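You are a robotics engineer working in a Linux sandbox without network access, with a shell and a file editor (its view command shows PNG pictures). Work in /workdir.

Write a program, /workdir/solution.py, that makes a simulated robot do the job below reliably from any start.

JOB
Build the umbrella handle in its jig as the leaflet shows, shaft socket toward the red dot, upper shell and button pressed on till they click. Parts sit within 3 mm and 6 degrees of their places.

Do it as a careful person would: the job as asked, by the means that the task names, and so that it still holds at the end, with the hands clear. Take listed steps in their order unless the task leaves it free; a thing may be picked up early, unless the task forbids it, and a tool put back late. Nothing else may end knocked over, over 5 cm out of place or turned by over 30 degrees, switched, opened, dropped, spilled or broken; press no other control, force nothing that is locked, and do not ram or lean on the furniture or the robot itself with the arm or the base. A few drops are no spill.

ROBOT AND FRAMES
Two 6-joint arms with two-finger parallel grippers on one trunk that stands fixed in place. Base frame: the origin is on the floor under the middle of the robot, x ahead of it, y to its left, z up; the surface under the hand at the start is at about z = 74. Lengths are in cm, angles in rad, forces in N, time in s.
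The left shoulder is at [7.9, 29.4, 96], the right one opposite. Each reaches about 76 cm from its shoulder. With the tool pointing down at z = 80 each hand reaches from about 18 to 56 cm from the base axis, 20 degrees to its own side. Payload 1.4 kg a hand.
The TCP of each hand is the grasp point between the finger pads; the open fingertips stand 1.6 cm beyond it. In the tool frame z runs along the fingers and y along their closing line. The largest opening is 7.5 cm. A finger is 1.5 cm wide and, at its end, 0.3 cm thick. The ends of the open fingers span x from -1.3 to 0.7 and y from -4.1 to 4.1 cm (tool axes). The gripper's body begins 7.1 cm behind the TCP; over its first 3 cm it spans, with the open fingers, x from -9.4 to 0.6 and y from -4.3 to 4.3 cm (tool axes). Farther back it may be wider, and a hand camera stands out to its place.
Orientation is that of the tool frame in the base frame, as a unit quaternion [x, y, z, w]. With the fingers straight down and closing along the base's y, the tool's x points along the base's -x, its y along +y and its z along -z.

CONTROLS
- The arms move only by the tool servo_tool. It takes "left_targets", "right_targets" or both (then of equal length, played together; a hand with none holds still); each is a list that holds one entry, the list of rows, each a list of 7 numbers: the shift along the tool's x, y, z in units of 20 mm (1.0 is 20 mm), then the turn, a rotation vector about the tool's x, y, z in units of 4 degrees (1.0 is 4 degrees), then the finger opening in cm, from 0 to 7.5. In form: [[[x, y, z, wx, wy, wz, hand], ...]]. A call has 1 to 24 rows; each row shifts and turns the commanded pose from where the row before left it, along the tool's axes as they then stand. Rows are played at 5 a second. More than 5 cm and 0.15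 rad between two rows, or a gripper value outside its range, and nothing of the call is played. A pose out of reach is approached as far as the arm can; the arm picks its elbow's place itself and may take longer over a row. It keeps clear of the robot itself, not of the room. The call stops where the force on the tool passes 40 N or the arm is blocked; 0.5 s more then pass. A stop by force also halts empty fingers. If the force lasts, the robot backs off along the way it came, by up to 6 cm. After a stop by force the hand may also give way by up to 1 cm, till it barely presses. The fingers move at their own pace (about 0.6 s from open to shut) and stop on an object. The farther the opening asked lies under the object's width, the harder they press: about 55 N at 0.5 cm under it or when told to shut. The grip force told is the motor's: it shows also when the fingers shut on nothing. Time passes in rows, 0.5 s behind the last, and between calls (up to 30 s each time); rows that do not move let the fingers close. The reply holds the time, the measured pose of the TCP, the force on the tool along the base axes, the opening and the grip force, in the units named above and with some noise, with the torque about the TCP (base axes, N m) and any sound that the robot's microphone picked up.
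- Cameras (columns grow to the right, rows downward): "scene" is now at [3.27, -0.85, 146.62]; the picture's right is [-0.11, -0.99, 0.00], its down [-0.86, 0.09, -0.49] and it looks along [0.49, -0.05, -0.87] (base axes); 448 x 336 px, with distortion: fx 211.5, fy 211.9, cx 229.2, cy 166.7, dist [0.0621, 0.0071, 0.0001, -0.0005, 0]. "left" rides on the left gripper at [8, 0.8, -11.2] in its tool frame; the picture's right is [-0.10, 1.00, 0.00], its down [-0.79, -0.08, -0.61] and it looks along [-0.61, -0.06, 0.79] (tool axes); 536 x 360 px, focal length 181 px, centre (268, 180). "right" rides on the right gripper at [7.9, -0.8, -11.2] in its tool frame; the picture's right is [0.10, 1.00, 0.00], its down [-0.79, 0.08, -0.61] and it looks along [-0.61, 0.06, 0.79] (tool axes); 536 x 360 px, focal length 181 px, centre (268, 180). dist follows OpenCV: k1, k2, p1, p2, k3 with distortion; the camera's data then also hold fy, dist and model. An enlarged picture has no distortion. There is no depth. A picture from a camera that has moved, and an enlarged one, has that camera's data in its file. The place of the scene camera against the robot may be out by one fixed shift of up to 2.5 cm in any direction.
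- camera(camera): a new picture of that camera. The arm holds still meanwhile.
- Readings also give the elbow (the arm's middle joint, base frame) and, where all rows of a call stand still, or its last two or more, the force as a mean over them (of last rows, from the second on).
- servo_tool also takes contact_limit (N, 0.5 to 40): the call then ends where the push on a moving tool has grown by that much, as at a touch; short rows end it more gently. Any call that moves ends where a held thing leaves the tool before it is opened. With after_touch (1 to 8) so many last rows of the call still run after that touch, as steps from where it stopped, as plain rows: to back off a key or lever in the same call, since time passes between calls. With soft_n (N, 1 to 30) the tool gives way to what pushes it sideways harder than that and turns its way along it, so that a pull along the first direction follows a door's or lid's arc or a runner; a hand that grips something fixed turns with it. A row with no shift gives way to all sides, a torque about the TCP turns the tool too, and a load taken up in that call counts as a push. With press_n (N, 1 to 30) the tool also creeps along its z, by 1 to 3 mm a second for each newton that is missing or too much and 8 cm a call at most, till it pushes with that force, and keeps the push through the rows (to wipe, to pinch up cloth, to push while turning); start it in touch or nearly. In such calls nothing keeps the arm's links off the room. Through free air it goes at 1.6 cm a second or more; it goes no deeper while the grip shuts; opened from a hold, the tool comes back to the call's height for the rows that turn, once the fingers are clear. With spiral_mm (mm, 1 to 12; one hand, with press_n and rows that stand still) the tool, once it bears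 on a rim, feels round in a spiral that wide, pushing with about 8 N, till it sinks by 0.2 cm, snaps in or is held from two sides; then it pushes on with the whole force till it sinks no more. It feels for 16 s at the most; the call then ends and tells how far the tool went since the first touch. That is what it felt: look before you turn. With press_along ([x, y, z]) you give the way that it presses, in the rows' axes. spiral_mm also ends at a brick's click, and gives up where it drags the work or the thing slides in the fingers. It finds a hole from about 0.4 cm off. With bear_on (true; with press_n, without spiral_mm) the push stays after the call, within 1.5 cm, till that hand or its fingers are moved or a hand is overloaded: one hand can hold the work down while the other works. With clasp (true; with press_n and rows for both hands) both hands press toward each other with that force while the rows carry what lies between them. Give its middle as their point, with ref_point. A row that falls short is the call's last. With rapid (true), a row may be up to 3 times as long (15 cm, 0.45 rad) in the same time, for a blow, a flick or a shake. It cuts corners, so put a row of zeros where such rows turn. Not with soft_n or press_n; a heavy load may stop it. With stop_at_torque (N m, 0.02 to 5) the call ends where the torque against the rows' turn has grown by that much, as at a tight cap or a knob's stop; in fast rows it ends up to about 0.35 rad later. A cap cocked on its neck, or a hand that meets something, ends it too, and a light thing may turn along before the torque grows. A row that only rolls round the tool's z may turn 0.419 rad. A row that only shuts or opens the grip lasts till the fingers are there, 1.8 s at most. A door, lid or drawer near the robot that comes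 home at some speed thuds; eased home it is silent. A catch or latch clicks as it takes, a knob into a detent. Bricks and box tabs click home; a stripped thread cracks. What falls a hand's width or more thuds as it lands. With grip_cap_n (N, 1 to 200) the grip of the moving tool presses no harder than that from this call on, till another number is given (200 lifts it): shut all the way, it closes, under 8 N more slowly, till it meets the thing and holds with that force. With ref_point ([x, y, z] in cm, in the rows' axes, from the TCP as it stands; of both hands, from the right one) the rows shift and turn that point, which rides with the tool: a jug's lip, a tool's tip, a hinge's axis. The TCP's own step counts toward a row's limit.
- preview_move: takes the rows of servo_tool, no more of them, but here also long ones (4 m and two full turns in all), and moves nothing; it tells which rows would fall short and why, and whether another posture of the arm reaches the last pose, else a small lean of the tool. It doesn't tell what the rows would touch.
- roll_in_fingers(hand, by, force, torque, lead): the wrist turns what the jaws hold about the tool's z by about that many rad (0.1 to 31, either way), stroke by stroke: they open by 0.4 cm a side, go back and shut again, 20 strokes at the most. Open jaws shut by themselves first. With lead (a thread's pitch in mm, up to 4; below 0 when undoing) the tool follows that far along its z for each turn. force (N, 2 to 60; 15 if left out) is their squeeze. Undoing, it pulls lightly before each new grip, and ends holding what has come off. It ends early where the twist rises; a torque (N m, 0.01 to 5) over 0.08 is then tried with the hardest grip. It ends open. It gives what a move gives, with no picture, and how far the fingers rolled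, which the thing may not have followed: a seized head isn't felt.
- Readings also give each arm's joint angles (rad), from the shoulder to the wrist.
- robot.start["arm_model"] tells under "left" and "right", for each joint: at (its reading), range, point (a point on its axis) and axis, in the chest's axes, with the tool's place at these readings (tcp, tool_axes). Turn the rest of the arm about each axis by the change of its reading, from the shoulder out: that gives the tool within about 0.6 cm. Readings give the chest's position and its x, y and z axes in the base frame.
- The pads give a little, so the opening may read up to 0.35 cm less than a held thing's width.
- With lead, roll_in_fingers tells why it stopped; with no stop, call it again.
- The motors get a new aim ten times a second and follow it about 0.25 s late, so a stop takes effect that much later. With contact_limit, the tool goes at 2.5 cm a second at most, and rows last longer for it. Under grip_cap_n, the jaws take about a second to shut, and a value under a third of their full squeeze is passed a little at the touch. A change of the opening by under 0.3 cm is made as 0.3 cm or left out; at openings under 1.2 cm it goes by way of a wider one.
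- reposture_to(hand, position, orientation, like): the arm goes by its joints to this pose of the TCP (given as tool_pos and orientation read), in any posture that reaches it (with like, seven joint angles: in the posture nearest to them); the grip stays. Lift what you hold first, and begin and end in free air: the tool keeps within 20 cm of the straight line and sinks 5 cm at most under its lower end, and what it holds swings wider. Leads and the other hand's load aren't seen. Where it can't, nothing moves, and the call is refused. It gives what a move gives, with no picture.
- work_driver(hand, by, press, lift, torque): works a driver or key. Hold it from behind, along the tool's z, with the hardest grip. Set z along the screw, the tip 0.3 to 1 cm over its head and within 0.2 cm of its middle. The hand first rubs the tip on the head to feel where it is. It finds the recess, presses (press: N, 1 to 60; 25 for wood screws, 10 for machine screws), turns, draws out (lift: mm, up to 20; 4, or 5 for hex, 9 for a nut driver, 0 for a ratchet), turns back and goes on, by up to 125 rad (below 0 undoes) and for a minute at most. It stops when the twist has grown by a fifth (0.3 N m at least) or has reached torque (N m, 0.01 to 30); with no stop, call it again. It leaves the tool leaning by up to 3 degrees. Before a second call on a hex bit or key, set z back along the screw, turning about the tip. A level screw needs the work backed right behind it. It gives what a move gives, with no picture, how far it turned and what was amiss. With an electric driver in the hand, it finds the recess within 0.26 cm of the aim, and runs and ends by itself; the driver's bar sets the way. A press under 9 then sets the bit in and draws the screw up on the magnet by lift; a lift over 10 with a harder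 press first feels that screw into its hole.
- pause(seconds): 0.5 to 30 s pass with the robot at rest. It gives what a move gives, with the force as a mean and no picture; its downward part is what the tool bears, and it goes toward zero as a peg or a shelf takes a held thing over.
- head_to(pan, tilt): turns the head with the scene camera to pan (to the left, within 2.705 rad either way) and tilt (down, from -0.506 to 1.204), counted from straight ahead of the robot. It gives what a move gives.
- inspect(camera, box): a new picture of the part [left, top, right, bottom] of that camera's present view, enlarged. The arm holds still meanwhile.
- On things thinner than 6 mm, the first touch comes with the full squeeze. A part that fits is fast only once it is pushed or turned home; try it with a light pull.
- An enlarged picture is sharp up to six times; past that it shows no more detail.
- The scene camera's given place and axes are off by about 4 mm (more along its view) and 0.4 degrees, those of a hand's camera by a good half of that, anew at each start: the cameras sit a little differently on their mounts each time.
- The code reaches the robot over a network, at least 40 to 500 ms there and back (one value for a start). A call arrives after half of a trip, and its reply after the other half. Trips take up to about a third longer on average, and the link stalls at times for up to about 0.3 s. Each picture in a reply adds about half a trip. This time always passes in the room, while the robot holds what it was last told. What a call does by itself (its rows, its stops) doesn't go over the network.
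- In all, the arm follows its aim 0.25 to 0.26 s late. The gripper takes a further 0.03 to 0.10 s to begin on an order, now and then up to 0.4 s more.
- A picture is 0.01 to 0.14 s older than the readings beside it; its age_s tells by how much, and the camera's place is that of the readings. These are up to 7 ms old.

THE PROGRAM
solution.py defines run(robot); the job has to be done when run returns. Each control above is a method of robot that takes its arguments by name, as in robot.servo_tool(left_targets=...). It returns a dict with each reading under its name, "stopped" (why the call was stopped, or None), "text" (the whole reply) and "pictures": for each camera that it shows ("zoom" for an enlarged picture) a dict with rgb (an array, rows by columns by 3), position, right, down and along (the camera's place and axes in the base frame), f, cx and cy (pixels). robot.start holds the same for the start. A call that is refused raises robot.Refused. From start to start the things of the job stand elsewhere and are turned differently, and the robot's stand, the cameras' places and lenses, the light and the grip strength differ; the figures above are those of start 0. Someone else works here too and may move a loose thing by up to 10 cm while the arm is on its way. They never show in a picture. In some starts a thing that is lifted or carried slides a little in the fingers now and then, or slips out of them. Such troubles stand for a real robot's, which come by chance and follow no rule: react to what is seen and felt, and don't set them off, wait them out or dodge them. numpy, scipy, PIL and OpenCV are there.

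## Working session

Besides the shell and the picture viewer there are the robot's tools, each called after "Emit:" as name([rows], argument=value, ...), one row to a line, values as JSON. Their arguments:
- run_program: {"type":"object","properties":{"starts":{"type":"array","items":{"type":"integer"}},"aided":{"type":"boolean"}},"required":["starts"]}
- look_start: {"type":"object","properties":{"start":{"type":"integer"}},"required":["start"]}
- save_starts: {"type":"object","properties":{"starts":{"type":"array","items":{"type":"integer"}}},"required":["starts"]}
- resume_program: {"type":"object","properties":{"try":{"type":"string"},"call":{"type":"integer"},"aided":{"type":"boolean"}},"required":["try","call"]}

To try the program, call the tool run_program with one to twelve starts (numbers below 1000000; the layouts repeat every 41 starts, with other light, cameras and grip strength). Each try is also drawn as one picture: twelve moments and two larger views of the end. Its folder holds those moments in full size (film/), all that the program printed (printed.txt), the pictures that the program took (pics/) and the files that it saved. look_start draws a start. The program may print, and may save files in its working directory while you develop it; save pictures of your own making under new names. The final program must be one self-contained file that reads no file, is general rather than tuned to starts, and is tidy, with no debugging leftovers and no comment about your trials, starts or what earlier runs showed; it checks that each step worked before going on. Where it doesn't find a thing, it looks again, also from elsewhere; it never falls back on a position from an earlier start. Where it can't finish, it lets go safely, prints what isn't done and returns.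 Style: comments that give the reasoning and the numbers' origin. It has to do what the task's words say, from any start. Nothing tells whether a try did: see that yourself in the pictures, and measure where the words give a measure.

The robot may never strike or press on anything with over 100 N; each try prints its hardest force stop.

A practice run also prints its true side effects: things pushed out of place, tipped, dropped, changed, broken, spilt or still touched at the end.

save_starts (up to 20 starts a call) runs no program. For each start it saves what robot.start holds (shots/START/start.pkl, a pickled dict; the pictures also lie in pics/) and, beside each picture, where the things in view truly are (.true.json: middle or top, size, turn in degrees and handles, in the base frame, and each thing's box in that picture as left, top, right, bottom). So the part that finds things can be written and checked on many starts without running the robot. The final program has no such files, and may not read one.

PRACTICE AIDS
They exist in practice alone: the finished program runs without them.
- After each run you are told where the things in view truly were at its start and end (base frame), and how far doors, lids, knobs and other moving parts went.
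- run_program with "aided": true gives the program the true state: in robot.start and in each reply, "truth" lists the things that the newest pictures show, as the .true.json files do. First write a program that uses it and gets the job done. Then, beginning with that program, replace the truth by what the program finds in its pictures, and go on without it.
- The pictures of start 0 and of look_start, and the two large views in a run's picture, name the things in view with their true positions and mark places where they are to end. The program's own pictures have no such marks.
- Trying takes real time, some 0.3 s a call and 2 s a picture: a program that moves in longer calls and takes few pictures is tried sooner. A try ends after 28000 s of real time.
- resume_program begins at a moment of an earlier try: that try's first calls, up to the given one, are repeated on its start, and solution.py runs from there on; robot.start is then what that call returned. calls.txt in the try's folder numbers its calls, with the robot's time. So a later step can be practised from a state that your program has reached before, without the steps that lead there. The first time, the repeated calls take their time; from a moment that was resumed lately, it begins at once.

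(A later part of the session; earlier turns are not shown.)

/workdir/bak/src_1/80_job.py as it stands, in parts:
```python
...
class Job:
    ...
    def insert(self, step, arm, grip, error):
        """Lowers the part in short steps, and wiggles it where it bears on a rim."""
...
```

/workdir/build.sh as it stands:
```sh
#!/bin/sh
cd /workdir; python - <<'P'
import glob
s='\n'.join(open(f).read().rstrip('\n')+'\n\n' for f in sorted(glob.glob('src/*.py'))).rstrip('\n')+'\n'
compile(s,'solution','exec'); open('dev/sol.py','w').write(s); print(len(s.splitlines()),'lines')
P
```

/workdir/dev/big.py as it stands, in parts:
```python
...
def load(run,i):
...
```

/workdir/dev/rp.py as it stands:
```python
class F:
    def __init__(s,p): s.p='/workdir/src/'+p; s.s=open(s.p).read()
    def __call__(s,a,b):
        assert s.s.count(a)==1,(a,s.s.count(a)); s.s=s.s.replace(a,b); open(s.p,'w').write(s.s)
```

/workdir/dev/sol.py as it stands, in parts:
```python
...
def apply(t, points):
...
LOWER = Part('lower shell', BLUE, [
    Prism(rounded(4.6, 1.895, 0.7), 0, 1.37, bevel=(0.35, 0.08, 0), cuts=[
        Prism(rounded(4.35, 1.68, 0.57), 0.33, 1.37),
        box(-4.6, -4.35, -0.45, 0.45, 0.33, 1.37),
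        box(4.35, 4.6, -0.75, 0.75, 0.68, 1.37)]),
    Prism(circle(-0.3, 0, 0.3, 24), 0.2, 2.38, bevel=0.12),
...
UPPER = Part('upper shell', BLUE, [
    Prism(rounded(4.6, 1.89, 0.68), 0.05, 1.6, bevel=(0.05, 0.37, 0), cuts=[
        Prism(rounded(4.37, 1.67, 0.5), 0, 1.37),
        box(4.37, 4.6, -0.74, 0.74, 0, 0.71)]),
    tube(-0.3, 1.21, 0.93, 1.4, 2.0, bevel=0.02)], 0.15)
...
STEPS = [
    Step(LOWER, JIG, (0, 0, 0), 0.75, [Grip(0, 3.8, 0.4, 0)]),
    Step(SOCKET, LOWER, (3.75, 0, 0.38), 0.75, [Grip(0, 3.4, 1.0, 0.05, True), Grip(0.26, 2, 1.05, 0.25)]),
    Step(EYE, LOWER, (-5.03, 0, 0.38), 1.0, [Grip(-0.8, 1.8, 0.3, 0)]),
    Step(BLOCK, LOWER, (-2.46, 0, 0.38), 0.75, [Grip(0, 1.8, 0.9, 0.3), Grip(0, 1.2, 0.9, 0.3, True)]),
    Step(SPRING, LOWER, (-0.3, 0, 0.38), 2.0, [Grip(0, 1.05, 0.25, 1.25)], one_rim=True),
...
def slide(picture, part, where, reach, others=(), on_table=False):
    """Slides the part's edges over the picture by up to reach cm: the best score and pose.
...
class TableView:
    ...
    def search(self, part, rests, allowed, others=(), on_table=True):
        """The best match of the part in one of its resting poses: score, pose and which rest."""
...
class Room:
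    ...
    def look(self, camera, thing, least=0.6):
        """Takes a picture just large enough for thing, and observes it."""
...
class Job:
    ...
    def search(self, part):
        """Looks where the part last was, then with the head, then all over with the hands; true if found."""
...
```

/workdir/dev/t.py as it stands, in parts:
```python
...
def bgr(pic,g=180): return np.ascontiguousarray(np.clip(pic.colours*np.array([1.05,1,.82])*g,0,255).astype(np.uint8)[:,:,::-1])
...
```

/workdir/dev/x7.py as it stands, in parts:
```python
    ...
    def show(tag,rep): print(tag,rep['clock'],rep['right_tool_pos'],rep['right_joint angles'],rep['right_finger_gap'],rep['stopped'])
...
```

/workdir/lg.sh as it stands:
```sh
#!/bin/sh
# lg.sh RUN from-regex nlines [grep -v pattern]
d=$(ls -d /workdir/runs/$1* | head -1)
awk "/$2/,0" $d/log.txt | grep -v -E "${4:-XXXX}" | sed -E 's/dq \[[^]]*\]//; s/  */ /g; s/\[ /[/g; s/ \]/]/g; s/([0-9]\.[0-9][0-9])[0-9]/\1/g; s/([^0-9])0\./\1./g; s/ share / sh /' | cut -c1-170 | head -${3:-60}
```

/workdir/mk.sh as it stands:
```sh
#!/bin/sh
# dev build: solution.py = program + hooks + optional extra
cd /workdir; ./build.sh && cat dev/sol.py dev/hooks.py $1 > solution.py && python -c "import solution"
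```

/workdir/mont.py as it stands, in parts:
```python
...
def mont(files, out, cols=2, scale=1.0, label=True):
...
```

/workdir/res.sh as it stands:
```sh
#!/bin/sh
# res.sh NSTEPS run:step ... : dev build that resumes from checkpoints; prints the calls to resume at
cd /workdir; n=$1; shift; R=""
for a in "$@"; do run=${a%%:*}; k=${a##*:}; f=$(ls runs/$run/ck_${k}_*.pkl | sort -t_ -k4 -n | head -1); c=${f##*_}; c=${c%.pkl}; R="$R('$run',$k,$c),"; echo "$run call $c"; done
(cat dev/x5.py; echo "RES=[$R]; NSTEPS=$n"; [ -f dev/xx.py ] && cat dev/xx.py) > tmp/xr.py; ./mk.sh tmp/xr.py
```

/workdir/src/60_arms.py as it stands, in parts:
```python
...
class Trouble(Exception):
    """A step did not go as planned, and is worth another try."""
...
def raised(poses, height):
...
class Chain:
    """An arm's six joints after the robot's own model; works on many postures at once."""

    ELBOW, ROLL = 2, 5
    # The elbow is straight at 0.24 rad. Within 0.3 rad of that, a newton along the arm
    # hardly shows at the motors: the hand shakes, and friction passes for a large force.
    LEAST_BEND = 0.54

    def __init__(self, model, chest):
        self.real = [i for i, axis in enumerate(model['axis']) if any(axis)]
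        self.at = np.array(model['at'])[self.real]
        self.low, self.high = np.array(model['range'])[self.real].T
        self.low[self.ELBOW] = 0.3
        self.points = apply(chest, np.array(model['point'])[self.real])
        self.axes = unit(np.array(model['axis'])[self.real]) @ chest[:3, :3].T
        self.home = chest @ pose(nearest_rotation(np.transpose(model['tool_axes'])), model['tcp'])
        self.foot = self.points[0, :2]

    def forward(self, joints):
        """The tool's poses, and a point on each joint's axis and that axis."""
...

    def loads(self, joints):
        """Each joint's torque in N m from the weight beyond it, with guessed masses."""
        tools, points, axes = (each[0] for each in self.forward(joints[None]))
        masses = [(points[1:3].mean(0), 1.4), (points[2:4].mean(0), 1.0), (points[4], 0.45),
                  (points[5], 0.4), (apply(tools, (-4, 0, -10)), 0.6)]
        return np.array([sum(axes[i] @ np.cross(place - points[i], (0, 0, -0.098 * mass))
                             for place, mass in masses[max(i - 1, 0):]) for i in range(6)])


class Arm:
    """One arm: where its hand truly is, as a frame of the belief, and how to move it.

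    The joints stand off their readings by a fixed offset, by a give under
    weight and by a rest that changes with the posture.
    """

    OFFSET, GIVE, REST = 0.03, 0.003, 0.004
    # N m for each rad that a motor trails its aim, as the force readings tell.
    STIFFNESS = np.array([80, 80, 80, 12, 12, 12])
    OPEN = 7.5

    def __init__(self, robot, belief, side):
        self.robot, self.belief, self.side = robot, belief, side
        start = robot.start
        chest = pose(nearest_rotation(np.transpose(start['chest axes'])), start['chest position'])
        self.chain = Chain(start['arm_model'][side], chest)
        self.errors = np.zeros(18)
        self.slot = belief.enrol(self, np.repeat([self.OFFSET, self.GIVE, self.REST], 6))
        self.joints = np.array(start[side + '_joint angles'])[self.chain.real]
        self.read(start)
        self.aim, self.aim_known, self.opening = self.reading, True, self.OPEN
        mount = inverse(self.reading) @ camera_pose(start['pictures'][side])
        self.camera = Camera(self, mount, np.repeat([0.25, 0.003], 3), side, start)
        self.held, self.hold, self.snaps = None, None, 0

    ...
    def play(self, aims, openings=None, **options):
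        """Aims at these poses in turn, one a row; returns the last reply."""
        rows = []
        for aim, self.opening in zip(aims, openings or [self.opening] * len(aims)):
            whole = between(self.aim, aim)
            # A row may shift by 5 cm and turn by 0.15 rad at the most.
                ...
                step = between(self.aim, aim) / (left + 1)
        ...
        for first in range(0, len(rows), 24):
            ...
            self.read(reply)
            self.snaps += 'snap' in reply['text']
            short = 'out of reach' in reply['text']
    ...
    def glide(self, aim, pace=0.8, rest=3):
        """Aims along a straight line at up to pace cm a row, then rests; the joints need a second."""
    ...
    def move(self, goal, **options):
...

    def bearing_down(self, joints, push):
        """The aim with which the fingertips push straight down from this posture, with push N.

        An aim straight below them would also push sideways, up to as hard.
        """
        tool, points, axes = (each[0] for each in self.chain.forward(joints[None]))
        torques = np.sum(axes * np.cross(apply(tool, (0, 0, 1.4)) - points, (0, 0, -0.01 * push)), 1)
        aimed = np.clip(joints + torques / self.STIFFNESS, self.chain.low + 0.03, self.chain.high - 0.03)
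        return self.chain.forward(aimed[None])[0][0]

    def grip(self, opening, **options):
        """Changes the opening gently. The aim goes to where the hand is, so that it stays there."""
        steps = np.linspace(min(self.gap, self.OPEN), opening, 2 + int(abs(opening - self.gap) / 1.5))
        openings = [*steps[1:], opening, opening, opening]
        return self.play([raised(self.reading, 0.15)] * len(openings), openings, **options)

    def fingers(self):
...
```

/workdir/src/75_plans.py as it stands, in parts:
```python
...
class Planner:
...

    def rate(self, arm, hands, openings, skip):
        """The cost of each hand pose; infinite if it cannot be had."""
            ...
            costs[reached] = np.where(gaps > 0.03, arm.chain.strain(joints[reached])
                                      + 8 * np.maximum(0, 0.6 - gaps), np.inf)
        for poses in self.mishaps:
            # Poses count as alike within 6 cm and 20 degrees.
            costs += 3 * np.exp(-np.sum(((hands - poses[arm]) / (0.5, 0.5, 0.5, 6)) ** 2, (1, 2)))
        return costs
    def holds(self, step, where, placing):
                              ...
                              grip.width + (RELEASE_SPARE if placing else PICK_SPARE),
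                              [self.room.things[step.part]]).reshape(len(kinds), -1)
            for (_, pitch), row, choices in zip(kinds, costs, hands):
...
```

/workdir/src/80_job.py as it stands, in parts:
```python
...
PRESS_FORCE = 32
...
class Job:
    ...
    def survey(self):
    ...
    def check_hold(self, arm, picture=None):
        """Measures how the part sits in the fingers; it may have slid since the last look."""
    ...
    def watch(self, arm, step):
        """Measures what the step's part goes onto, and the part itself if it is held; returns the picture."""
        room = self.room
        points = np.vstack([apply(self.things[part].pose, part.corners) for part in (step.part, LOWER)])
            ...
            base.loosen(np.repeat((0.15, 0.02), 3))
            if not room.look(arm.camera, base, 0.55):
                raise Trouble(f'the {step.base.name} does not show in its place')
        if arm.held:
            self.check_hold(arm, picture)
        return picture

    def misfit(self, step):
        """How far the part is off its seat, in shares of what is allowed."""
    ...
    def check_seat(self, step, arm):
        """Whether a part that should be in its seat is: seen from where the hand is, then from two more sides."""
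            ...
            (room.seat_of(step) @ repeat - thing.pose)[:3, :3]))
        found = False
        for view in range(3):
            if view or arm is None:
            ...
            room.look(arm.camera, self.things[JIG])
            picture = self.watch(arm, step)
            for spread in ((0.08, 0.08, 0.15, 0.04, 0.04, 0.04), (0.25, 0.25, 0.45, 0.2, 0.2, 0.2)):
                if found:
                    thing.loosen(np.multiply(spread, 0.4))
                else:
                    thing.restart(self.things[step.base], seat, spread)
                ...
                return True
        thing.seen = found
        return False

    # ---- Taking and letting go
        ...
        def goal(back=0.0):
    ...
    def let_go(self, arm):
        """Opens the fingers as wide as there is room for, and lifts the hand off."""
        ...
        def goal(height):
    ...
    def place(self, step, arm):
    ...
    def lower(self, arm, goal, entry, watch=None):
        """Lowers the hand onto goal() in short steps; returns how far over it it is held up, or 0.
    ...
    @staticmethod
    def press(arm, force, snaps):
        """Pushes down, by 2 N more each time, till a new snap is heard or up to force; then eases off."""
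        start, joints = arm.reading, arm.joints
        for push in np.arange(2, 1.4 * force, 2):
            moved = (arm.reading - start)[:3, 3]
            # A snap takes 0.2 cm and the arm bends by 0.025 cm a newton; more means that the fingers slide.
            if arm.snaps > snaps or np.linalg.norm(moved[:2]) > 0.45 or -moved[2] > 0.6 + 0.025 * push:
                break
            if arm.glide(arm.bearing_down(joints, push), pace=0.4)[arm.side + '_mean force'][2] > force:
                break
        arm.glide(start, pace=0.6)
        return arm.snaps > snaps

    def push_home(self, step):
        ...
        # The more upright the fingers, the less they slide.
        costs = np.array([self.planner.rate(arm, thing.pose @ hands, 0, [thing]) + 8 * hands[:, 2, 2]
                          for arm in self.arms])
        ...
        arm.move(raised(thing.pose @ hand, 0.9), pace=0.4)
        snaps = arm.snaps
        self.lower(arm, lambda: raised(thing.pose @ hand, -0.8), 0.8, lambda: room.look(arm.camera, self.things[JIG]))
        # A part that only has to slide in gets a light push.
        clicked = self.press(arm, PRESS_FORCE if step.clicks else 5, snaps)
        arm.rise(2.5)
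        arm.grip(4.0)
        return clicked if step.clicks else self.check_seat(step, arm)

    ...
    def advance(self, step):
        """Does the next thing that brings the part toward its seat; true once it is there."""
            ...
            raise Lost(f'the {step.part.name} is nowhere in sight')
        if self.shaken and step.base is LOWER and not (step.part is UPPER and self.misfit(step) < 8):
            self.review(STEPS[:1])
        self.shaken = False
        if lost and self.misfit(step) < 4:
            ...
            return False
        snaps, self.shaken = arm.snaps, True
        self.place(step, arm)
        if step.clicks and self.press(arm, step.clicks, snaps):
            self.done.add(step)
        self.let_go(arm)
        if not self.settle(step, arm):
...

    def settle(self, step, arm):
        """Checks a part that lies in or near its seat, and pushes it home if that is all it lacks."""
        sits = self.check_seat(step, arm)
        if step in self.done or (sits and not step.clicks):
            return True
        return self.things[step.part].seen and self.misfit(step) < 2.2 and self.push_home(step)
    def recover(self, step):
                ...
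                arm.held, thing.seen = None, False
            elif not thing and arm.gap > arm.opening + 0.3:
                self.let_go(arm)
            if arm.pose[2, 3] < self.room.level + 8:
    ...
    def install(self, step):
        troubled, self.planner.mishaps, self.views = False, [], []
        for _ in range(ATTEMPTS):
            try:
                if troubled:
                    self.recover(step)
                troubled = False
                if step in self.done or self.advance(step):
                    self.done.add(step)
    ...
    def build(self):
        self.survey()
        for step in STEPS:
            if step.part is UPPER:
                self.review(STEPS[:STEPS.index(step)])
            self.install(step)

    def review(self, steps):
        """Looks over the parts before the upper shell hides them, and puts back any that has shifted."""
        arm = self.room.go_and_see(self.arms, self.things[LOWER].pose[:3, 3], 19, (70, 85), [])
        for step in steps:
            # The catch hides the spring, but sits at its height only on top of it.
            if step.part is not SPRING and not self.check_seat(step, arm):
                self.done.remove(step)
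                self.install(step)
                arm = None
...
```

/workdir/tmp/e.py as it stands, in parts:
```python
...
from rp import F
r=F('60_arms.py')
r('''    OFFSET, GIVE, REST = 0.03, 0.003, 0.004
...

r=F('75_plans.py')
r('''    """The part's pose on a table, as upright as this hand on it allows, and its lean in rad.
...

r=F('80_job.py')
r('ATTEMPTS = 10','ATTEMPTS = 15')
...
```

```bash
cd /workdir; n=$(grep -n 'STOP' runs/036_start44/log.txt | head -1 | cut -d: -f1); sed -n "$((n-32)),$((n+25))p" runs/036_start44/log.txt | grep -v servo_tool | sed -E 's/dq \[[^]]*\]//; s/  */ /g' | cut -c1-200
```

```text
[ 604 1005.8] #307 right upper shell ok sup 0.83 col 0.60 share 0.91 chi 0.3 d 15 off [ 0.032 -0.007 0.004] [0. 0. 0.] 
[ 604 1005.8] #308 right button ok sup 0.81 col 0.41 share 0.76 chi 0.1 d 15 off [-0.003 0. -0.002] [-0.1 -0.1 0.1] 
[ 604 1005.8] watch rel [-0.062 -0.085 0.756] [-0.1 -0.2 60. ]
[ 605 1007.6] gl r [50.86 10.86 80.75] r-a [ 0.02 -0. 0.51] F [-1.12, -1.18, 0.16] gap 1.66 rel [-0.065 -0.081 0.765] [-0.1 -0.2 60. ]
[ 606 1007.6] #309 right upper shell ok sup 0.83 col 0.61 share 0.91 chi 0.3 d 15 off [-0.005 -0.005 0.012] [0. 0. 0.] 
[ 606 1007.6] #310 right button ok sup 0.77 col 0.38 share 0.76 chi 0.2 d 15 off [-0.003 -0.001 -0.001] [-0. -0.2 0.1] 
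[ 606 1007.6] watch rel [-0.063 -0.078 0.751] [-0.1 -0.4 60. ]
[ 607 1009.4] gl r [50.98 10.86 80.68] r-a [0.06 0.01 0.44] F [-2.35, -2.18, 0.14] gap 1.66 rel [0.012 0. 0.691] [-0.1 -0.2 59.9]
[ 608 1009.4] #311 right upper shell ok sup 0.83 col 0.61 share 0.91 chi 0.9 d 15 off [ 0.075 -0.001 0.004] [ 0. 0. -0.1] 
[ 608 1009.4] #312 right button ok sup 0.78 col 0.35 share 0.76 chi 0.1 d 15 off [-0.002 -0.003 0.002] [-0.1 -0.1 0. ] 
[ 608 1009.4] watch rel [-0.062 -0.003 0.689] [-0.2 -0.4 60. ]
[ 609 1011.3] gl r [50.91 10.9 80.54] r-a [-0.01 0.03 0.52] F [-0.36, 0.12, 0.35] gap 1.66 rel [-0.064 -0.029 0.556] [-0.3 -0.3 60.1]
[ 610 1011.3] #313 right upper shell ok sup 0.83 col 0.58 share 0.90 chi 0.4 d 15 off [-0.005 0.018 0.039] [0.1 0. 0. ] 
[ 610 1011.3] #314 right button ok sup 0.74 col 0.39 share 0.76 chi 0.8 d 15 off [-0.001 -0.006 0.008] [-0.2 0.2 0.1] 
[ 610 1011.3] watch rel [-0.056 -0.049 0.524] [-0.6 -0.3 60.2]
[ 611 1013.1] gl r [51.01 10.92 80.35] r-a [0.05 0.09 0.57] F [-0.13, 0.78, 0.59] gap 1.66 rel [-0.014 0.067 0.37 ] [-0. 0. 60.2]
[ 612 1013.1] #315 right upper shell ok sup 0.79 col 0.58 share 0.89 chi 0.2 d 15 off [ 0.028 -0.002 -0.005] [ 0. 0. -0.] 
[ 612 1013.1] #316 right button BAD sup 0.62 col 0.38 share 0.74 chi 0.2 d 15 off [-0.001 -0.003 0.002] [0.1 0.2 0.2] 
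[ 612 1013.1] #317 right button ok sup 0.75 col 0.31 share 0.55 chi 1.3 d 15 off [-0.021 0.014 -0.076] [3.3 5. 0.5] 
[ 612 1013.1] watch rel [-0.066 0.058 0.299] [ 0.3 6.3 60.6]
[ 613 1015.2] gl r [51.02 10.95 80.2 ] r-a [0.18 0.11 0.62] F [0.56, 0.63, 0.43] gap 1.66 rel [-0.058 0.096 0.148] [ 0.6 6.2 60.8]
[ 614 1016.5] gl r [51. 11.03 80.1 ] r-a [0.29 0.22 0.67] F [1.22, 1.21, 0.55] gap 1.66 rel [-0.124 0.151 0.054] [ 0.8 6. 60.7]
[ 614 1016.5] << lower 0.0
[ 615 1016.5] #318 right upper shell ok sup 0.82 col 0.61 share 0.88 chi 0.9 d 15 off [-0.111 0.008 0.007] [ 0. -0. 0.1] 
[ 615 1016.5] #319 right button ok sup 0.73 col 0.24 share 0.47 chi 0.2 d 15 off [-0.012 -0.007 0.002] [-0. -0.1 0.3] 
[ 615 1016.5] watch rel [-0.012 0.131 0.049] [ 0.9 5.9 60.9]
[ 616 1019.0] gl r [51.06 10.94 80.05] r-a [0.73 0.66 1.42] F [-1.38, -1.77, 1.59] gap 1.66 rel [-0.015 0.111 0.006] [ 0.8 5.9 60.9]
[ 617 1021.3] gl r [51.02 10.89 79.99] r-a [1.46 1.31 2.77] F [-1.14, -1.15, 3.41] gap 1.66 rel [-0.009 0.035 -0.061] [ 0.6 6.1 60.9]
[ 618 1023.6] gl r [51.01 10.86 79.93] r-a [2.25 2.01 4.06] F [-0.32, 0.21, 5.18] gap 1.66 rel [ 0.008 0.002 -0.123] [ 0.5 6.1 60.8]
[ 619 1025.9] gl r [50.97 10.83 79.85] r-a [3.06 2.74 5.3 ] F [0.41, 0.65, 7.54] gap 1.66 rel [-0. -0.036 -0.195] [ 0.5 6.1 60.7]
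[ 620 1028.1] gl r [50.93 10.83 79.81] r-a [3.87 3.52 6.51] F [0.21, -0.04, 9.15] gap 1.66 rel [-0.031 -0.077 -0.243] [ 0.3 6.2 60.8]
[ 621 1030.4] gl r [50.93 10.74 79.75] r-a [4.76 4.24 7.65] F [-0.9, -0.23, 11.18] gap 1.66 rel [ 0.029 -0.147 -0.309] [ 0.2 6.3 60.8]
[ 622 1033.2] >> recover button
[ 623 1035.1] gl r [51.23 10.95 80.14] r-a [-0.19 -0.16 -0.19] F [0.25, 0.35, 0.34] gap 1.66 rel [0.1 0.249 0.099] [ 1.1 5.6 60.6]
[ 624 1036.0] gl r [51.11 10.85 80.19] r-a [-0.28 -0.23 -0.35] F None gap 1.66 rel [0.078 0.061 0.139] [ 0.3 6.2 60.8]
[ 625 1038.2] gl r [50.81 10.52 81.73] r-a [-0.59 -0.57 -1.32] F [-0.54, -0.23, -0.99] gap 1.66 rel [ 0.109 -0.448 1.655] [-0.9 7. 60.5]
[ 625 1038.2] >> set_down button right
[ 625 1038.2] >> travel right [46. 4.9 77.8]
[ 626 1041.1] reposture_to right {'hand': 'right', 'position': [51.02805367607686, 10.894462295830953, 82.98], 'like': [0.763, 0.991, 0.0, 1.122, 0.342, 1.712, 0.182], 'orientation': [-0.2419658852151
[ 630 1053.2] #320 right button ok sup 0.77 col 0.42 share 0.75 chi 1.1 d 15 off [0.007 0.001 0.067] [-2. -4. 0.2] 
[ 631 1055.8] gl r [46.17 4.94 76.94] r-a [ 0.02 -0.06 0.16] F [-1.92, -1.22, 0.56] gap 1.66 
[ 632 1057.1] gl r [46.22 4.99 76.69] r-a [ 0.07 -0.05 0.13] F [-2.31, -1.66, 1.07] gap 1.66 
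[ 633 1058.4] gl r [46.17 4.96 76.54] r-a [ 0.05 -0.09 0.2 ] F [-1.37, -1.29, 0.96] gap 1.66 
[ 634 1059.7] gl r [46.1 4.96 76.25] r-a [-0.01 -0.11 0.14] F [-1.18, -0.82, 0.84] gap 1.66 
[ 635 1060.9] gl r [46.13 4.95 76.06] r-a [-0.02 -0.15 0.17] F [-0.72, -0.42, 0.75] gap 1.66 
```

```bash
cd /workdir; ls runs | head -80 | tr '\n' ' '; grep -l 'push_home upper' runs/*/log.txt; cat dev/x5.py; ls dev; cat dev/xx.py 2>/dev/null
```

```text
003_start0 004_start0 005_start0 006_start0 006_start41 007_start0 007_start19 009_start1 010_start14 010_start17 010_start21 010_start32 010_start37 010_start38 010_start4 010_start6 010_start9 011_start6 012_start6 013_start38 013_start6 014_start38 014_start6 015_start6 016_start6 017_start38 017_start6 018_start38 018_start6 019_start0 019_start21 019_start38 019_start6 020_start0 020_start6 021_start0 021_start6 022_start0 022_start6 023_start6 024_start6 025_start6 026_start0 026_start6 027_start0 027_start1 027_start2 027_start3 027_start4 027_start5 027_start7 027_start8 028_start1 028_start10 028_start11 028_start12 028_start17 028_start2 028_start3 028_start37 028_start7 028_start9 029_start1 029_start2 029_start20 029_start22 029_start25 029_start28 029_start32 029_start34 029_start37 029_start38 029_start39 029_start5 030_start34 031_start37 032_start34 032_start41 032_start48 032_start52 import glob as _g
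def _custom(robot):
    # resume from the checkpoint whose clock matches: RES maps clock -> (run, step)
    for run, k, call in RES:
        t = [l for l in open(_g.glob(f'/workdir/runs/{run}')[0] + '/calls.txt') if l.startswith(f'{call} ')]
        job = _restore(_g.glob(f'/workdir/runs/{run}/ck_{k}_{call}.pkl')[0])
        if all(np.linalg.norm(a.reading[:3, 3] - robot.start[a.side + '_tool_pos']) < 0.5 for a in job.arms if a.side + '_tool_pos' in robot.start) and abs(float(t[0].split()[1]) - robot.start.get('clock', float(t[0].split()[1]))) < 5: break
    else: raise SystemExit('no checkpoint')
    print('resumed', run, k, call)
    try:
        for step in STEPS[k:k + NSTEPS]:
            if step.part is UPPER and step is not STEPS[k]: job.review(STEPS[:6])
            job.install(step)
    except (Trouble, Lost) as e: print('Giving up', e)
    job.finish(); print('done', [s.part.name for s in STEPS if s in job.done])
__pycache__
b1.py
b2.py
ba.py
ba2.py
base0.py
big.py
c1.py
ck.py
d1.py
ev.py
explore.py
f1.py
f2.py
f3.py
f4.py
f5.py
f6.py
hooks.py
hy.py
j1.py
j2.py
j3.py
j4.py
jig.pkl
k1.py
lib.py
lower.pkl
m1.py
m2.py
m3.py
m4.py
m5.py
m6.py
m7.py
mock.py
obs.pkl
ov.py
p1.py
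p2.py
p3.py
p4.py
p5.py
plot.py
q1.py
q2.py
q3.py
rp.py
shapes_dev.py
sol.py
t.py
util.py
v1.py
v2.py
v3.py
x1.py
x2.py
x3.py
x4.py
x5.py
x6.py
x7.py
x_joints.py
z.py
```

```bash
cd /workdir; cat dev/big.py; grep -E '#[0-9]+ (left|right) +upper shell' runs/036_start45/log.txt | sed -n '1,3p;30,34p' | cut -c1-150; grep -n '>> install button\|CHECKPOINT 7' runs/036_start45/log.txt; awk '/CHECKPOINT 7/,0' runs/036_start45/log.txt | grep -E '#[0-9]+ (left|right) +upper shell' | head -4 | cut -c1-150
```

```text
from t import *
import sol
def shape(n): return FINGERS[n] if isinstance(n,int) else getattr(sol,n)
def load(run,i):
    run=sorted(glob.glob('/workdir/runs/'+run+'*'))[0]
    D=pickle.load(open(f'{run}/ov/{i:03d}.pkl','rb')); D['pic']=Picture(np.float32(D['col']),D['f'],D['c'])
    D['shape']=shape(D['part']); D['oth']=[(shape(n),w) for n,w in D['others']]; return D
def draw(D,s=1.5,T=None,allb=True,gain=180,gamma=1):
    im=bgr(D['pic'],gain)
    if gamma!=1: im=np.uint8(255*(im/255)**gamma)
    im=cv2.resize(im,None,fx=s,fy=s,interpolation=cv2.INTER_CUBIC)
    bodies=[(D['shape'],D['fit'] if T is None else T)]+D['oth']
    for k,(sh,w) in enumerate(bodies if allb else bodies[:1]):
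        e=Edges(D['pic'],sh,w,[b for b in bodies if b[1] is not w])
        for (u,v) in (e.pixels+0.5)*s-0.5: cv2.circle(im,(int(round(u)),int(round(v))),1 if k==0 else 0,(0,255,0) if k==0 else (0,0,255),-1)
    return im
if __name__=='__main__':
    ims=[draw(load(sys.argv[1],int(i)),float(sys.argv[4]) if len(sys.argv)>4 else 1.5) for i in sys.argv[2].split(',')]
    if os.path.exists('/workdir/tmp/a.png'): os.remove('/workdir/tmp/a.png')
    mont(ims,'/workdir/tmp/a.png',int(sys.argv[3]) if len(sys.argv)>3 else 2)
[ 533   934.6] #256 left  upper shell  ok  sup 0.93 col 0.56 share 1.00 chi   0.1 d 17 off [-0.046 -0.041 -0.011] [-0.   0.1  0.1] 
[ 536   938.1] #257 left  upper shell  ok  sup 0.91 col 0.51 share 1.00 chi   1.3 d 16 off [ 0.034 -0.108  0.004] [-0.  -0.  -0.1] 
[ 538   940.6] #258 left  upper shell  ok  sup 0.89 col 0.43 share 1.00 chi   0.2 d 15 off [ 0.006 -0.024  0.005] [-0.  -0.  -0.1] 
[ 640  1107.6] #326 right upper shell  ok  sup 0.89 col 0.79 share 0.87 chi   0.4 d 17 off [0.019 0.018 0.074] [0.4 0.  0.1] 
879:[ 593  1018.1] CHECKPOINT 7 593
880:[ 593  1018.1] >> install button
[ 616  1076.4] #310 right upper shell  ok  sup 0.68 col 0.87 share 0.89 chi   4.5 d 17 off [ 0.04  -0.096  0.016] [ 0.2 -0.1  0.2] 
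[ 618  1079.8] #312 right upper shell  ok  sup 0.87 col 0.81 share 0.85 chi   1.4 d 17 off [ 0.025 -0.016  0.039] [ 0.2 -0.1  0. ] 
[ 620  1081.7] #314 right upper shell  ok  sup 0.89 col 0.80 share 0.83 chi   0.8 d 16 off [-0.011  0.01   0.047] [ 0.1 -0.  -0. ] 
[ 622  1083.7] #316 right upper shell  ok  sup 0.87 col 0.76 share 0.77 chi   0.4 d 16 off [ 0.001 -0.009  0.008] [ 0.1  0.  -0. ] 
```

```bash
cd /workdir/dev; rm -f ../tmp/a.png; python - <<'P'
from big import *
ims=[]
for i in (256,310):
    D=load('036_start45',i); im=bgr(D['pic'],260); im=np.uint8(255*(im/255)**0.7); ims.append(cv2.resize(im,None,fx=1.3,fy=1.3,interpolation=cv2.INTER_CUBIC))
mont(ims,'/workdir/tmp/a.png',2)
P
```

```text
(no output)
```

View /workdir/tmp/a.png

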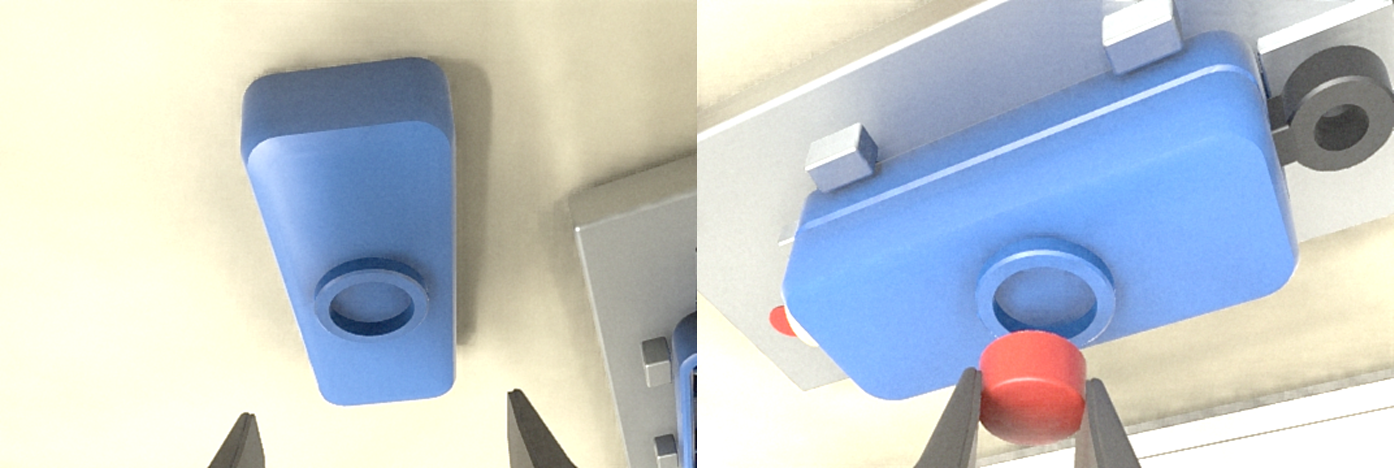

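```bash
cd /workdir; for d in runs/036_* runs/032_*; do echo -n "$(basename $d): "; grep -A1 'heard: snap' $d/log.txt | grep ' gl ' | python3 -c "
import sys,re,numpy as np
for l in sys.stdin:
    v=np.array(re.search(r'r-a \[([^\]]*)\]',l).group(1).split(),float); f=re.search(r'F \[([^\]]*)\]',l).group(1).split(',')[2]
    p=re.search(r'gl (.) \[([^\]]*)\]',l); q=np.array(p.group(2).split(),float); foot=(6,30) if p.group(1)=='l' else (6,-30)
    print(f'{np.linalg.norm(v):.1f}cm/{float(f):.0f}N/r{np.hypot(q[0]-foot[0],q[1]-foot[1]):.0f}',end='  ')
print()"; done
```

```text
036_start44: 5.2cm/14N/r49  4.1cm/9N/r49  
036_start45: 7.5cm/12N/r57  4.8cm/10N/r52  
036_start47: 4.0cm/13N/r45  3.6cm/10N/r45  
036_start49: 5.2cm/13N/r49  3.9cm/10N/r49  
036_start50: 6.8cm/13N/r51  4.6cm/9N/r51  
036_start51: 5.8cm/15N/r48  4.2cm/9N/r48  
036_start53: 4.4cm/13N/r45  2.9cm/10N/r44  
036_start54: 5.3cm/13N/r44  2.9cm/10N/r44  
036_start55: 7.1cm/14N/r50  5.2cm/8N/r52  
036_start56: 6.9cm/14N/r42  2.9cm/8N/r42  
032_start34: 7.3cm/13N/r53  10.1cm/18N/r53  
032_start41: 4.4cm/8N/r53  5.0cm/9N/r53  
032_start48: 4.2cm/14N/r40  2.9cm/8N/r40  
032_start52: 6.3cm/13N/r52  5.3cm/9N/r52  
032_start57: 5.2cm/10N/r53  8.0cm/15N/r52  
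032_start58: 4.3cm/14N/r43  3.5cm/10N/r42  
032_start61: 7.4cm/12N/r52  6.1cm/10N/r52  
032_start66: 
032_start71: 6.7cm/13N/r52  5.1cm/9N/r52  
032_start78: 
```

```bash
cd /workdir; python - <<'P'
import sys; sys.path.insert(0,'dev')
from rp import F
r=F('60_arms.py')
r("self.held, self.hold, self.snaps = None, None, 0","self.held, self.hold, self.snapped = None, None, False")
r("self.snaps += 'snap' in reply['text']","self.snapped |= 'snap' in reply['text']")
r('''    def loads(self, joints):''','''    def bearing_down(self, joints, push):
        """The aims with which the fingertips push straight down from these postures, with push N.

        An aim straight below them would also push sideways, up to as hard.
        """
        tools, points, axes = self.forward(joints)
        tips = tools[:, None, :3] @ (0, 0, 1.4, 1)
        torques = np.sum(axes * np.cross(tips - points, (0, 0, -0.01 * push)), 2)
        return self.forward(np.clip(joints + torques / self.STIFFNESS, self.low + 0.03, self.high - 0.03))[0]

    def softness(self, joints):
        """A cost that grows where a push of 20 N needs an aim more than the greatest lag away."""
        lags = np.linalg.norm((self.bearing_down(joints, 20) - self.forward(joints)[0])[:, :3, 3], axis=1)
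        return 0.4 * np.maximum(0, lags - self.MOST_LAG)

    def loads(self, joints):''')
r('''    LEAST_BEND = 0.54
''','''    LEAST_BEND = 0.54
    # N m for each rad that a motor trails its aim, as the force readings tell.
    STIFFNESS = np.array([80, 80, 80, 12, 12, 12])
    # The robot takes an arm that is 10 cm off its aim for blocked.
    MOST_LAG = 9.9
''')
r('''    # N m for each rad that a motor trails its aim, as the force readings tell.
    STIFFNESS = np.array([80, 80, 80, 12, 12, 12])
    OPEN = 7.5''','''    OPEN = 7.5''')
r('''    def bearing_down(self, joints, push):
        """The aim with which the fingertips push straight down from this posture, with push N.

        An aim straight below them would also push sideways, up to as hard.
        """
        tool, points, axes = (each[0] for each in self.chain.forward(joints[None]))
        torques = np.sum(axes * np.cross(apply(tool, (0, 0, 1.4)) - points, (0, 0, -0.01 * push)), 1)
        aimed = np.clip(joints + torques / self.STIFFNESS, self.chain.low + 0.03, self.chain.high - 0.03)
        return self.chain.forward(aimed[None])[0][0]

''','')

r=F('75_plans.py')
r('''    def rate(self, arm, hands, openings, skip):''','''    def rate(self, arm, hands, openings, skip, pressing=False):''')
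r('''                                      + 8 * np.maximum(0, 0.6 - gaps), np.inf)
''','''                                      + 8 * np.maximum(0, 0.6 - gaps), np.inf)
            if pressing:
                costs[reached] += arm.chain.softness(joints[reached])
''')
r('''                              [self.room.things[step.part]]).reshape(len(kinds), -1)''','''                              [self.room.things[step.part]], placing and step.clicks).reshape(len(kinds), -1)''')

r=F('80_job.py')
r('''        """Measures what the step's part goes onto, and the part itself if it is held; returns the picture."""
        room = self.room''','''        """Measures what the step's part goes onto, and the part itself if it is held.

        Returns the picture, or None if what it goes onto does not show.
        """
        room, shows = self.room, True''')
r('''            if not room.look(arm.camera, base, 0.55):
                raise Trouble(f'the {step.base.name} does not show in its place')
        if arm.held:
            self.check_hold(arm, picture)
        return picture
''','''            shows = room.look(arm.camera, base, 0.55)
        if arm.held:
            self.check_hold(arm, picture)
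        return picture if shows else None
''')
r('''        found = False
        for view in range(3):''','''        found, pictures = False, 0
        for view in range(3):''')
r('''            picture = self.watch(arm, step)
            for spread''','''            picture = self.watch(arm, step)
            if not picture:
                continue
            pictures += 1
            for spread''')
r('''        thing.seen = found
        return False
''','''        if not pictures:
            raise Trouble(f'the {step.base.name} does not show in its place')
        thing.seen = found
        return False
''')
r('''            self.watch(arm, step)
            arm.move(goal(step.entry + 0.7), pace=0.4)''','''            # Lower down, the hand's shade may hide the shell; from here it has to show.
            if not self.watch(arm, step):
                raise Trouble(f'the {step.base.name} does not show in its place')
            arm.move(goal(step.entry + 0.7), pace=0.4)''')
r('''            self.watch(arm, step)
            if not left and np.linalg.norm((goal(lift) - arm.pose)[:2, 3]) < 0.5:''','''            self.watch(arm, step)
            if arm.snapped or (not left and np.linalg.norm((goal(lift) - arm.pose)[:2, 3]) < 0.5):''')
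r('''    def press(arm, force, snaps):
        """Pushes down, by 2 N more each time, till a new snap is heard or up to force; then eases off."""
        start, joints = arm.reading, arm.joints
        for push in np.arange(2, 1.4 * force, 2):
            moved = (arm.reading - start)[:3, 3]
            # A snap takes 0.2 cm and the arm bends by 0.025 cm a newton; more means that the fingers slide.
            if arm.snaps > snaps or np.linalg.norm(moved[:2]) > 0.45 or -moved[2] > 0.6 + 0.025 * push:
                break
            if arm.glide(arm.bearing_down(joints, push), pace=0.4)[arm.side + '_mean force'][2] > force:
                break
        arm.glide(start, pace=0.6)
        return arm.snaps > snaps
''','''    def press(arm, force):
        """Pushes down, by 2 N more each time, till a snap is heard or up to force; then eases off."""
        start, joints = arm.reading, arm.joints[None]
        for push in np.arange(2, 1.4 * force, 2):
            moved, aim = (arm.reading - start)[:3, 3], arm.chain.bearing_down(joints, push)[0]
            # A snap takes 0.2 cm and the arm bends by 0.025 cm a newton; more means that the fingers slide.
            sliding = np.linalg.norm(moved[:2]) > 0.45 or -moved[2] > 0.6 + 0.025 * push
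            if arm.snapped or sliding or np.linalg.norm((aim - arm.reading)[:3, 3]) > Chain.MOST_LAG:
                break
            if arm.glide(aim, pace=0.4)[arm.side + '_mean force'][2] > force:
                break
        arm.glide(start, pace=0.6)
''')
r('''        costs = np.array([self.planner.rate(arm, thing.pose @ hands, 0, [thing]) + 8 * hands[:, 2, 2]''','''        costs = np.array([self.planner.rate(arm, thing.pose @ hands, 0, [thing], True) + 8 * hands[:, 2, 2]''')
r('''        snaps = arm.snaps
        self.lower(arm, lambda: raised(thing.pose @ hand, -0.8)''','''        self.lower(arm, lambda: raised(thing.pose @ hand, -0.8)''')
r('''        clicked = self.press(arm, PRESS_FORCE if step.clicks else 5, snaps)
''','''        self.press(arm, PRESS_FORCE if step.clicks else 5)
''')
r('''        return clicked if step.clicks else self.check_seat(step, arm)''','''        return arm.snapped if step.clicks else self.check_seat(step, arm)''')
r('''        if self.shaken and step.base is LOWER and not (step.part is UPPER and self.misfit(step) < 8):
            self.review(STEPS[:1])
''','''        if self.shaken and step.base is LOWER and not (step.part is UPPER and self.misfit(step) < 8):
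            self.review(STEPS[:STEPS.index(step) if step.part is UPPER else 1])
''')
r('''        snaps, self.shaken = arm.snaps, True
        self.place(step, arm)
        if step.clicks and self.press(arm, step.clicks, snaps):
            self.done.add(step)
        self.let_go(arm)''','''        self.shaken = True
        self.place(step, arm)
        if step.clicks:
            self.press(arm, step.clicks)
        self.let_go(arm)''')
r('''        if step in self.done or (sits and not step.clicks):
            return True''','''        if self.has_clicked(step) or (sits and not step.clicks):
            return True''')
r('''    def settle(self, step, arm):''','''    def has_clicked(self, step):
        return step.clicks and any(arm.snapped for arm in self.arms)

    def settle(self, step, arm):''')
r('''            elif not thing and arm.gap > arm.opening + 0.3:
                self.let_go(arm)''','''            elif arm.snapped if thing else arm.gap > arm.opening + 0.3:
                # A part that has clicked home would take the whole handle up with it.
                self.let_go(arm)''')
r('''        troubled, self.planner.mishaps, self.views = False, [], []
''','''        troubled, self.planner.mishaps, self.views = False, [], []
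        for arm in self.arms:
            arm.snapped = False
''')
r('''                if step in self.done or self.advance(step):''','''                if self.has_clicked(step) or self.advance(step):''')
r('''        self.survey()
        for step in STEPS:
            if step.part is UPPER:
                self.review(STEPS[:STEPS.index(step)])
            self.install(step)
''','''        try:
            self.survey()
        except Trouble as trouble:
            print(f'looking round: {trouble}')
            self.survey()
        for step in STEPS:
            # The upper shell will hide all else, so that gets a last look first.
            self.shaken |= step.part is UPPER
            self.install(step)
''')
r('''        """Looks over the parts before the upper shell hides them, and puts back any that has shifted."""''','''        """Looks over the parts of these steps, and puts back any that has shifted."""''')
r('''                self.done.remove(step)
                self.install(step)''','''                self.done.discard(step)
                self.install(step)''')
P
./build.sh; grep -n 'snaps' src/*.py dev/hooks.py; sed -i 's/a.aim_known = getattr(a, .aim_known., True)/a.aim_known = getattr(a, "aim_known", True); a.snapped = False/' dev/hooks.py; sed -i 's/if step.part is UPPER and step is not STEPS\[k\]: job.review(STEPS\[:6\])/job.shaken |= step.part is UPPER and step is not STEPS[k]/' dev/x5.py; grep -n snapped dev/hooks.py; grep -n shaken dev/x5.py
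```

```text
2384 lines
145:    for a in job.arms: a.chain.low[2] = 0.3; a.aim_known = getattr(a, "aim_known", True); a.snapped = False
12:            job.shaken |= step.part is UPPER and step is not STEPS[k]
```

```bash
cd /workdir; cat > dev/xx.py <<'P'
_inst2 = Job.install
def _i2(self, step):
    if step.part is UPPER: step.clicks = 2
    return _inst2(self, step)
Job.install = _i2
P
./res.sh 1 036_start45:6 036_start44:7 036_start54:2 036_start50:6
```

```text
036_start45 call 530
036_start44 call 569
036_start54 call 142
036_start50 call 402
2384 lines
```

Emit:
resume_program(try="036_start45", call=530)

```text
start 45: the program ran to its end; ended at 1091 s after 95 calls; force stops 0; side effects: none; picture: runs/037_start45/film.png
truly, at the start (base frame, cm): blue lower shell middle [42.7, 8.5, 75.2], turned 90.0 degrees; cream shaft socket middle [46.9, -10.6, 75.0], turned 147.0 degrees; yellow lock block middle [46.2, -16.8, 74.8], turned -122.0 degrees; black strap eye middle [47.4, -28.2, 74.5], turned 48.0 degrees; blue upper shell middle [39.3, -2.7, 75.0], turned -62.0 degrees; red button middle [40.1, -17.3, 74.6], turned 120.0 degrees; leaflet middle [65.0, 9.7, 87.3], turned -47.0 degrees
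truly, at the end (base frame, cm): blue lower shell middle [51.3, -3.2, 76.2], turned -45.0 degrees; cream shaft socket middle [53.9, -5.8, 76.4], turned -45.0 degrees; yellow lock block middle [49.5, -1.5, 76.2], turned -45.0 degrees; black strap eye middle [47.7, 0.4, 75.9], turned -45.0 degrees; blue upper shell middle [51.3, -3.2, 77.4], turned -45.0 degrees; red button middle [40.1, -17.3, 74.6], turned 120.0 degrees
truly, parts that move: light switch rocker turns from -7 (shut) to 7 (open) degrees: 7 at the start, 7 to 7 on the way, 7 at the end; small brown carton left bottom flap turns from 90 (shut) to 0 (open) degrees: 0 at the start, 0 to 0 on the way, 0 at the end; small brown carton left top flap turns from 90 (shut) to 0 (open) degrees: 0 at the start, 0 to 0 on the way, 0 at the end; small brown carton left wall turns from 90 (shut) to 0 (open) degrees: 2 at the start, 2 to 2 on the way, 2 at the end; small brown carton front bottom flap turns from 90 (shut) to 0 (open) degrees: 0 at the start, 0 to 0 on the way, 0 at the end
resumed 036_start45 6 530
done ['lower shell', 'shaft socket', 'strap eye', 'lock block', 'spring', 'catch', 'upper shell']
calls 625 clock 1090 real 277 cpu 18
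```

Emit:
resume_program(try="036_start54", call=142)

```text
start 54: the program ran to its end; ended at 402 s after 94 calls; force stops 0; side effects: none; picture: runs/038_start54/film.png
truly, at the start (base frame, cm): blue lower shell middle [37.6, 5.6, 75.2], turned -137.0 degrees; cream shaft socket middle [41.5, -3.8, 75.0], turned -132.0 degrees; white catch middle [59.9, 6.4, 74.5], turned -152.0 degrees; yellow lock block middle [58.6, -2.3, 74.8], turned -161.0 degrees; black strap eye middle [57.2, -12.0, 74.5], turned -149.0 degrees; blue upper shell middle [50.4, 2.7, 75.0], turned -22.0 degrees; red button middle [29.1, 19.5, 74.6], turned 120.0 degrees; leaflet middle [66.2, 25.1, 87.3], turned -52.0 degrees
truly, at the end (base frame, cm): blue lower shell middle [47.7, 14.5, 76.2], turned -44.0 degrees; cream shaft socket middle [50.4, 11.9, 76.4], turned -44.0 degrees; white catch middle [59.9, 6.4, 74.5], turned -152.0 degrees; yellow lock block middle [58.6, -2.3, 74.8], turned -161.0 degrees; black strap eye middle [44.1, 18.1, 75.9], turned -45.0 degrees; blue upper shell middle [50.4, 2.7, 75.0], turned -22.0 degrees; red button middle [29.1, 19.5, 74.6], turned 120.0 degrees
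truly, parts that move: small brown carton left bottom flap turns from 90 (shut) to 0 (open) degrees: 0 at the start, 0 to 0 on the way, 0 at the end; small brown carton front bottom flap turns from 90 (shut) to 0 (open) degrees: 0 at the start, 0 to 0 on the way, 0 at the end; small brown carton left wall turns from 90 (shut) to 0 (open) degrees: 2 at the start, 2 to 2 on the way, 2 at the end; small brown carton left top flap turns from 90 (shut) to 0 (open) degrees: 0 at the start, 0 to 0 on the way, 0 at the end
resumed 036_start54 2 142
done ['lower shell', 'shaft socket', 'strap eye']
calls 236 clock 402 real 148 cpu 13
```

```bash
cd /workdir; ./sm.sh 037; ./sm.sh 038; ./lg.sh 037_start45 '>> push_home' 70 'servo_tool|#[0-9]' | tail -32; grep -E 'BAD|misfit' runs/038_start54/log.txt | cut -c1-140
```

```text
== 037_start45
530 |6|;586 push_home upper shell;611 lower 0.43;618 snap@13N;
== 038_start54
142 |2|;163 set_down strap eye right;176 lower 0.39;
[586 1003.7] >> push_home upper shell
[589 1022.4] >> travel right [51.9 -4.3 82.7]
[594 1037.4] grip 0 gap .0 moved [.05 -.06 .01]
[595 1039.7] gl r [52. -4.49 81.31] r-a [.1 -.2 .21] F [-1.11, -.88, .55] gap .0 
[597 1041.6] gl r [51.91 -4.41 81.04] r-a [.06 -.25 .14] F [-1.44, -1.29, .52] gap .0 
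[599 1043.5] gl r [51.95 -4.39 80.88] r-a [.08 -.31 .18] F [.32, .04, .77] gap .0 
[601 1045.4] gl r [51.89 -4.21 80.62] r-a [.03 -.2 .15] F [-.07, -.15, .53] gap .0 
[603 1047.3] gl r [51.88 -4.26 80.15] r-a [.01 -.21 -.07] F [-3.05, -2.0, .25] gap .0 
[605 1049.1] gl r [51.89 -4.2 80.08] r-a [-.01 -.15 .08] F [-.66, -.59, .88] gap .0 
[607 1051.0] gl r [51.91 -4.2 79.89] r-a [-.02 -.11 .1] F [.05, -.59, 1.5] gap .0 
[608 1052.3] gl r [51.94 -4.23 79.88] r-a [.01 -.1 .31] F [-2.17, -1.16, 1.29] gap .0 
[609 1053.7] gl r [51.94 -4.21 79.85] r-a [.01 -.06 .51] F [.5, .3, 2.86] gap .0 
[610 1055.0] gl r [51.95 -4.18 79.84] r-a [.03 -.01 .8] F [.36, .14, 3.43] gap .0 
[611 1056.3] gl r [51.98 -4.22 79.83] r-a [.07 .01 1.09] F [2.02, .9, 4.82] gap .0 
[611 1056.3] << lower .43
[612 1058.0] gl r [51.95 -4.22 79.84] r-a [.46 .31 .86] F [1.68, 1.24, 3.45] gap .0 
[613 1059.9] gl r [51.93 -4.21 79.79] r-a [.94 .64 1.64] F [-1.75, -.69, 4.22] gap .0 
[614 1061.8] gl r [51.93 -4.18 79.75] r-a [1.45 1. 2.42] F [-1.82, -1.03, 6.48] gap .0 
[615 1063.7] gl r [51.91 -4.25 79.67] r-a [1.95 1.26 3.13] F [-.38, .01, 9.21] gap .0 
[616 1065.7] gl r [51.9 -4.28 79.63] r-a [2.48 1.58 3.87] F [-1.37, -.93, 10.26] gap .0 
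[617 1067.6] gl r [51.92 -4.27 79.59] r-a [3.05 1.93 4.6] F [.09, -.44, 12.65] gap .0 
[618 1069.5] gl r [51.83 -4.27 79.46] r-a [3.52 2.29 5.21] F [1.27, .88, 13.87] gap .0 
[619 1073.2] gl r [51.96 -4.19 79.78] r-a [-.02 -.02 -.05] F [-.99, -.14, .02] gap .0 
[620 1074.1] gl r [51.99 -4.15 79.81] r-a [-.14 -.06 -.37] F None gap .0 
[621 1076.4] gl r [51.87 -4.23 81.79] r-a [-.25 -.15 -.88] F [-.09, .17, -.82] gap .0 
[622 1078.3] grip 4.0 gap 3.98 moved [.01 .01 -.16]
[622 1078.3] << push_home True
[622 1078.3] >> finish 
[ 234   390.4]    misfit strap eye 0.17 [-0.036 -0.017  0.03 ] [-0.1 -0.6  0.3]
```

```bash
cd /workdir; rm dev/xx.py; cp -r src bak/src_8; ./mk.sh; for d in runs/00* runs/01* runs/02*; do rm -rf $d/ov $d/pics; done
```

```text
2384 lines
```

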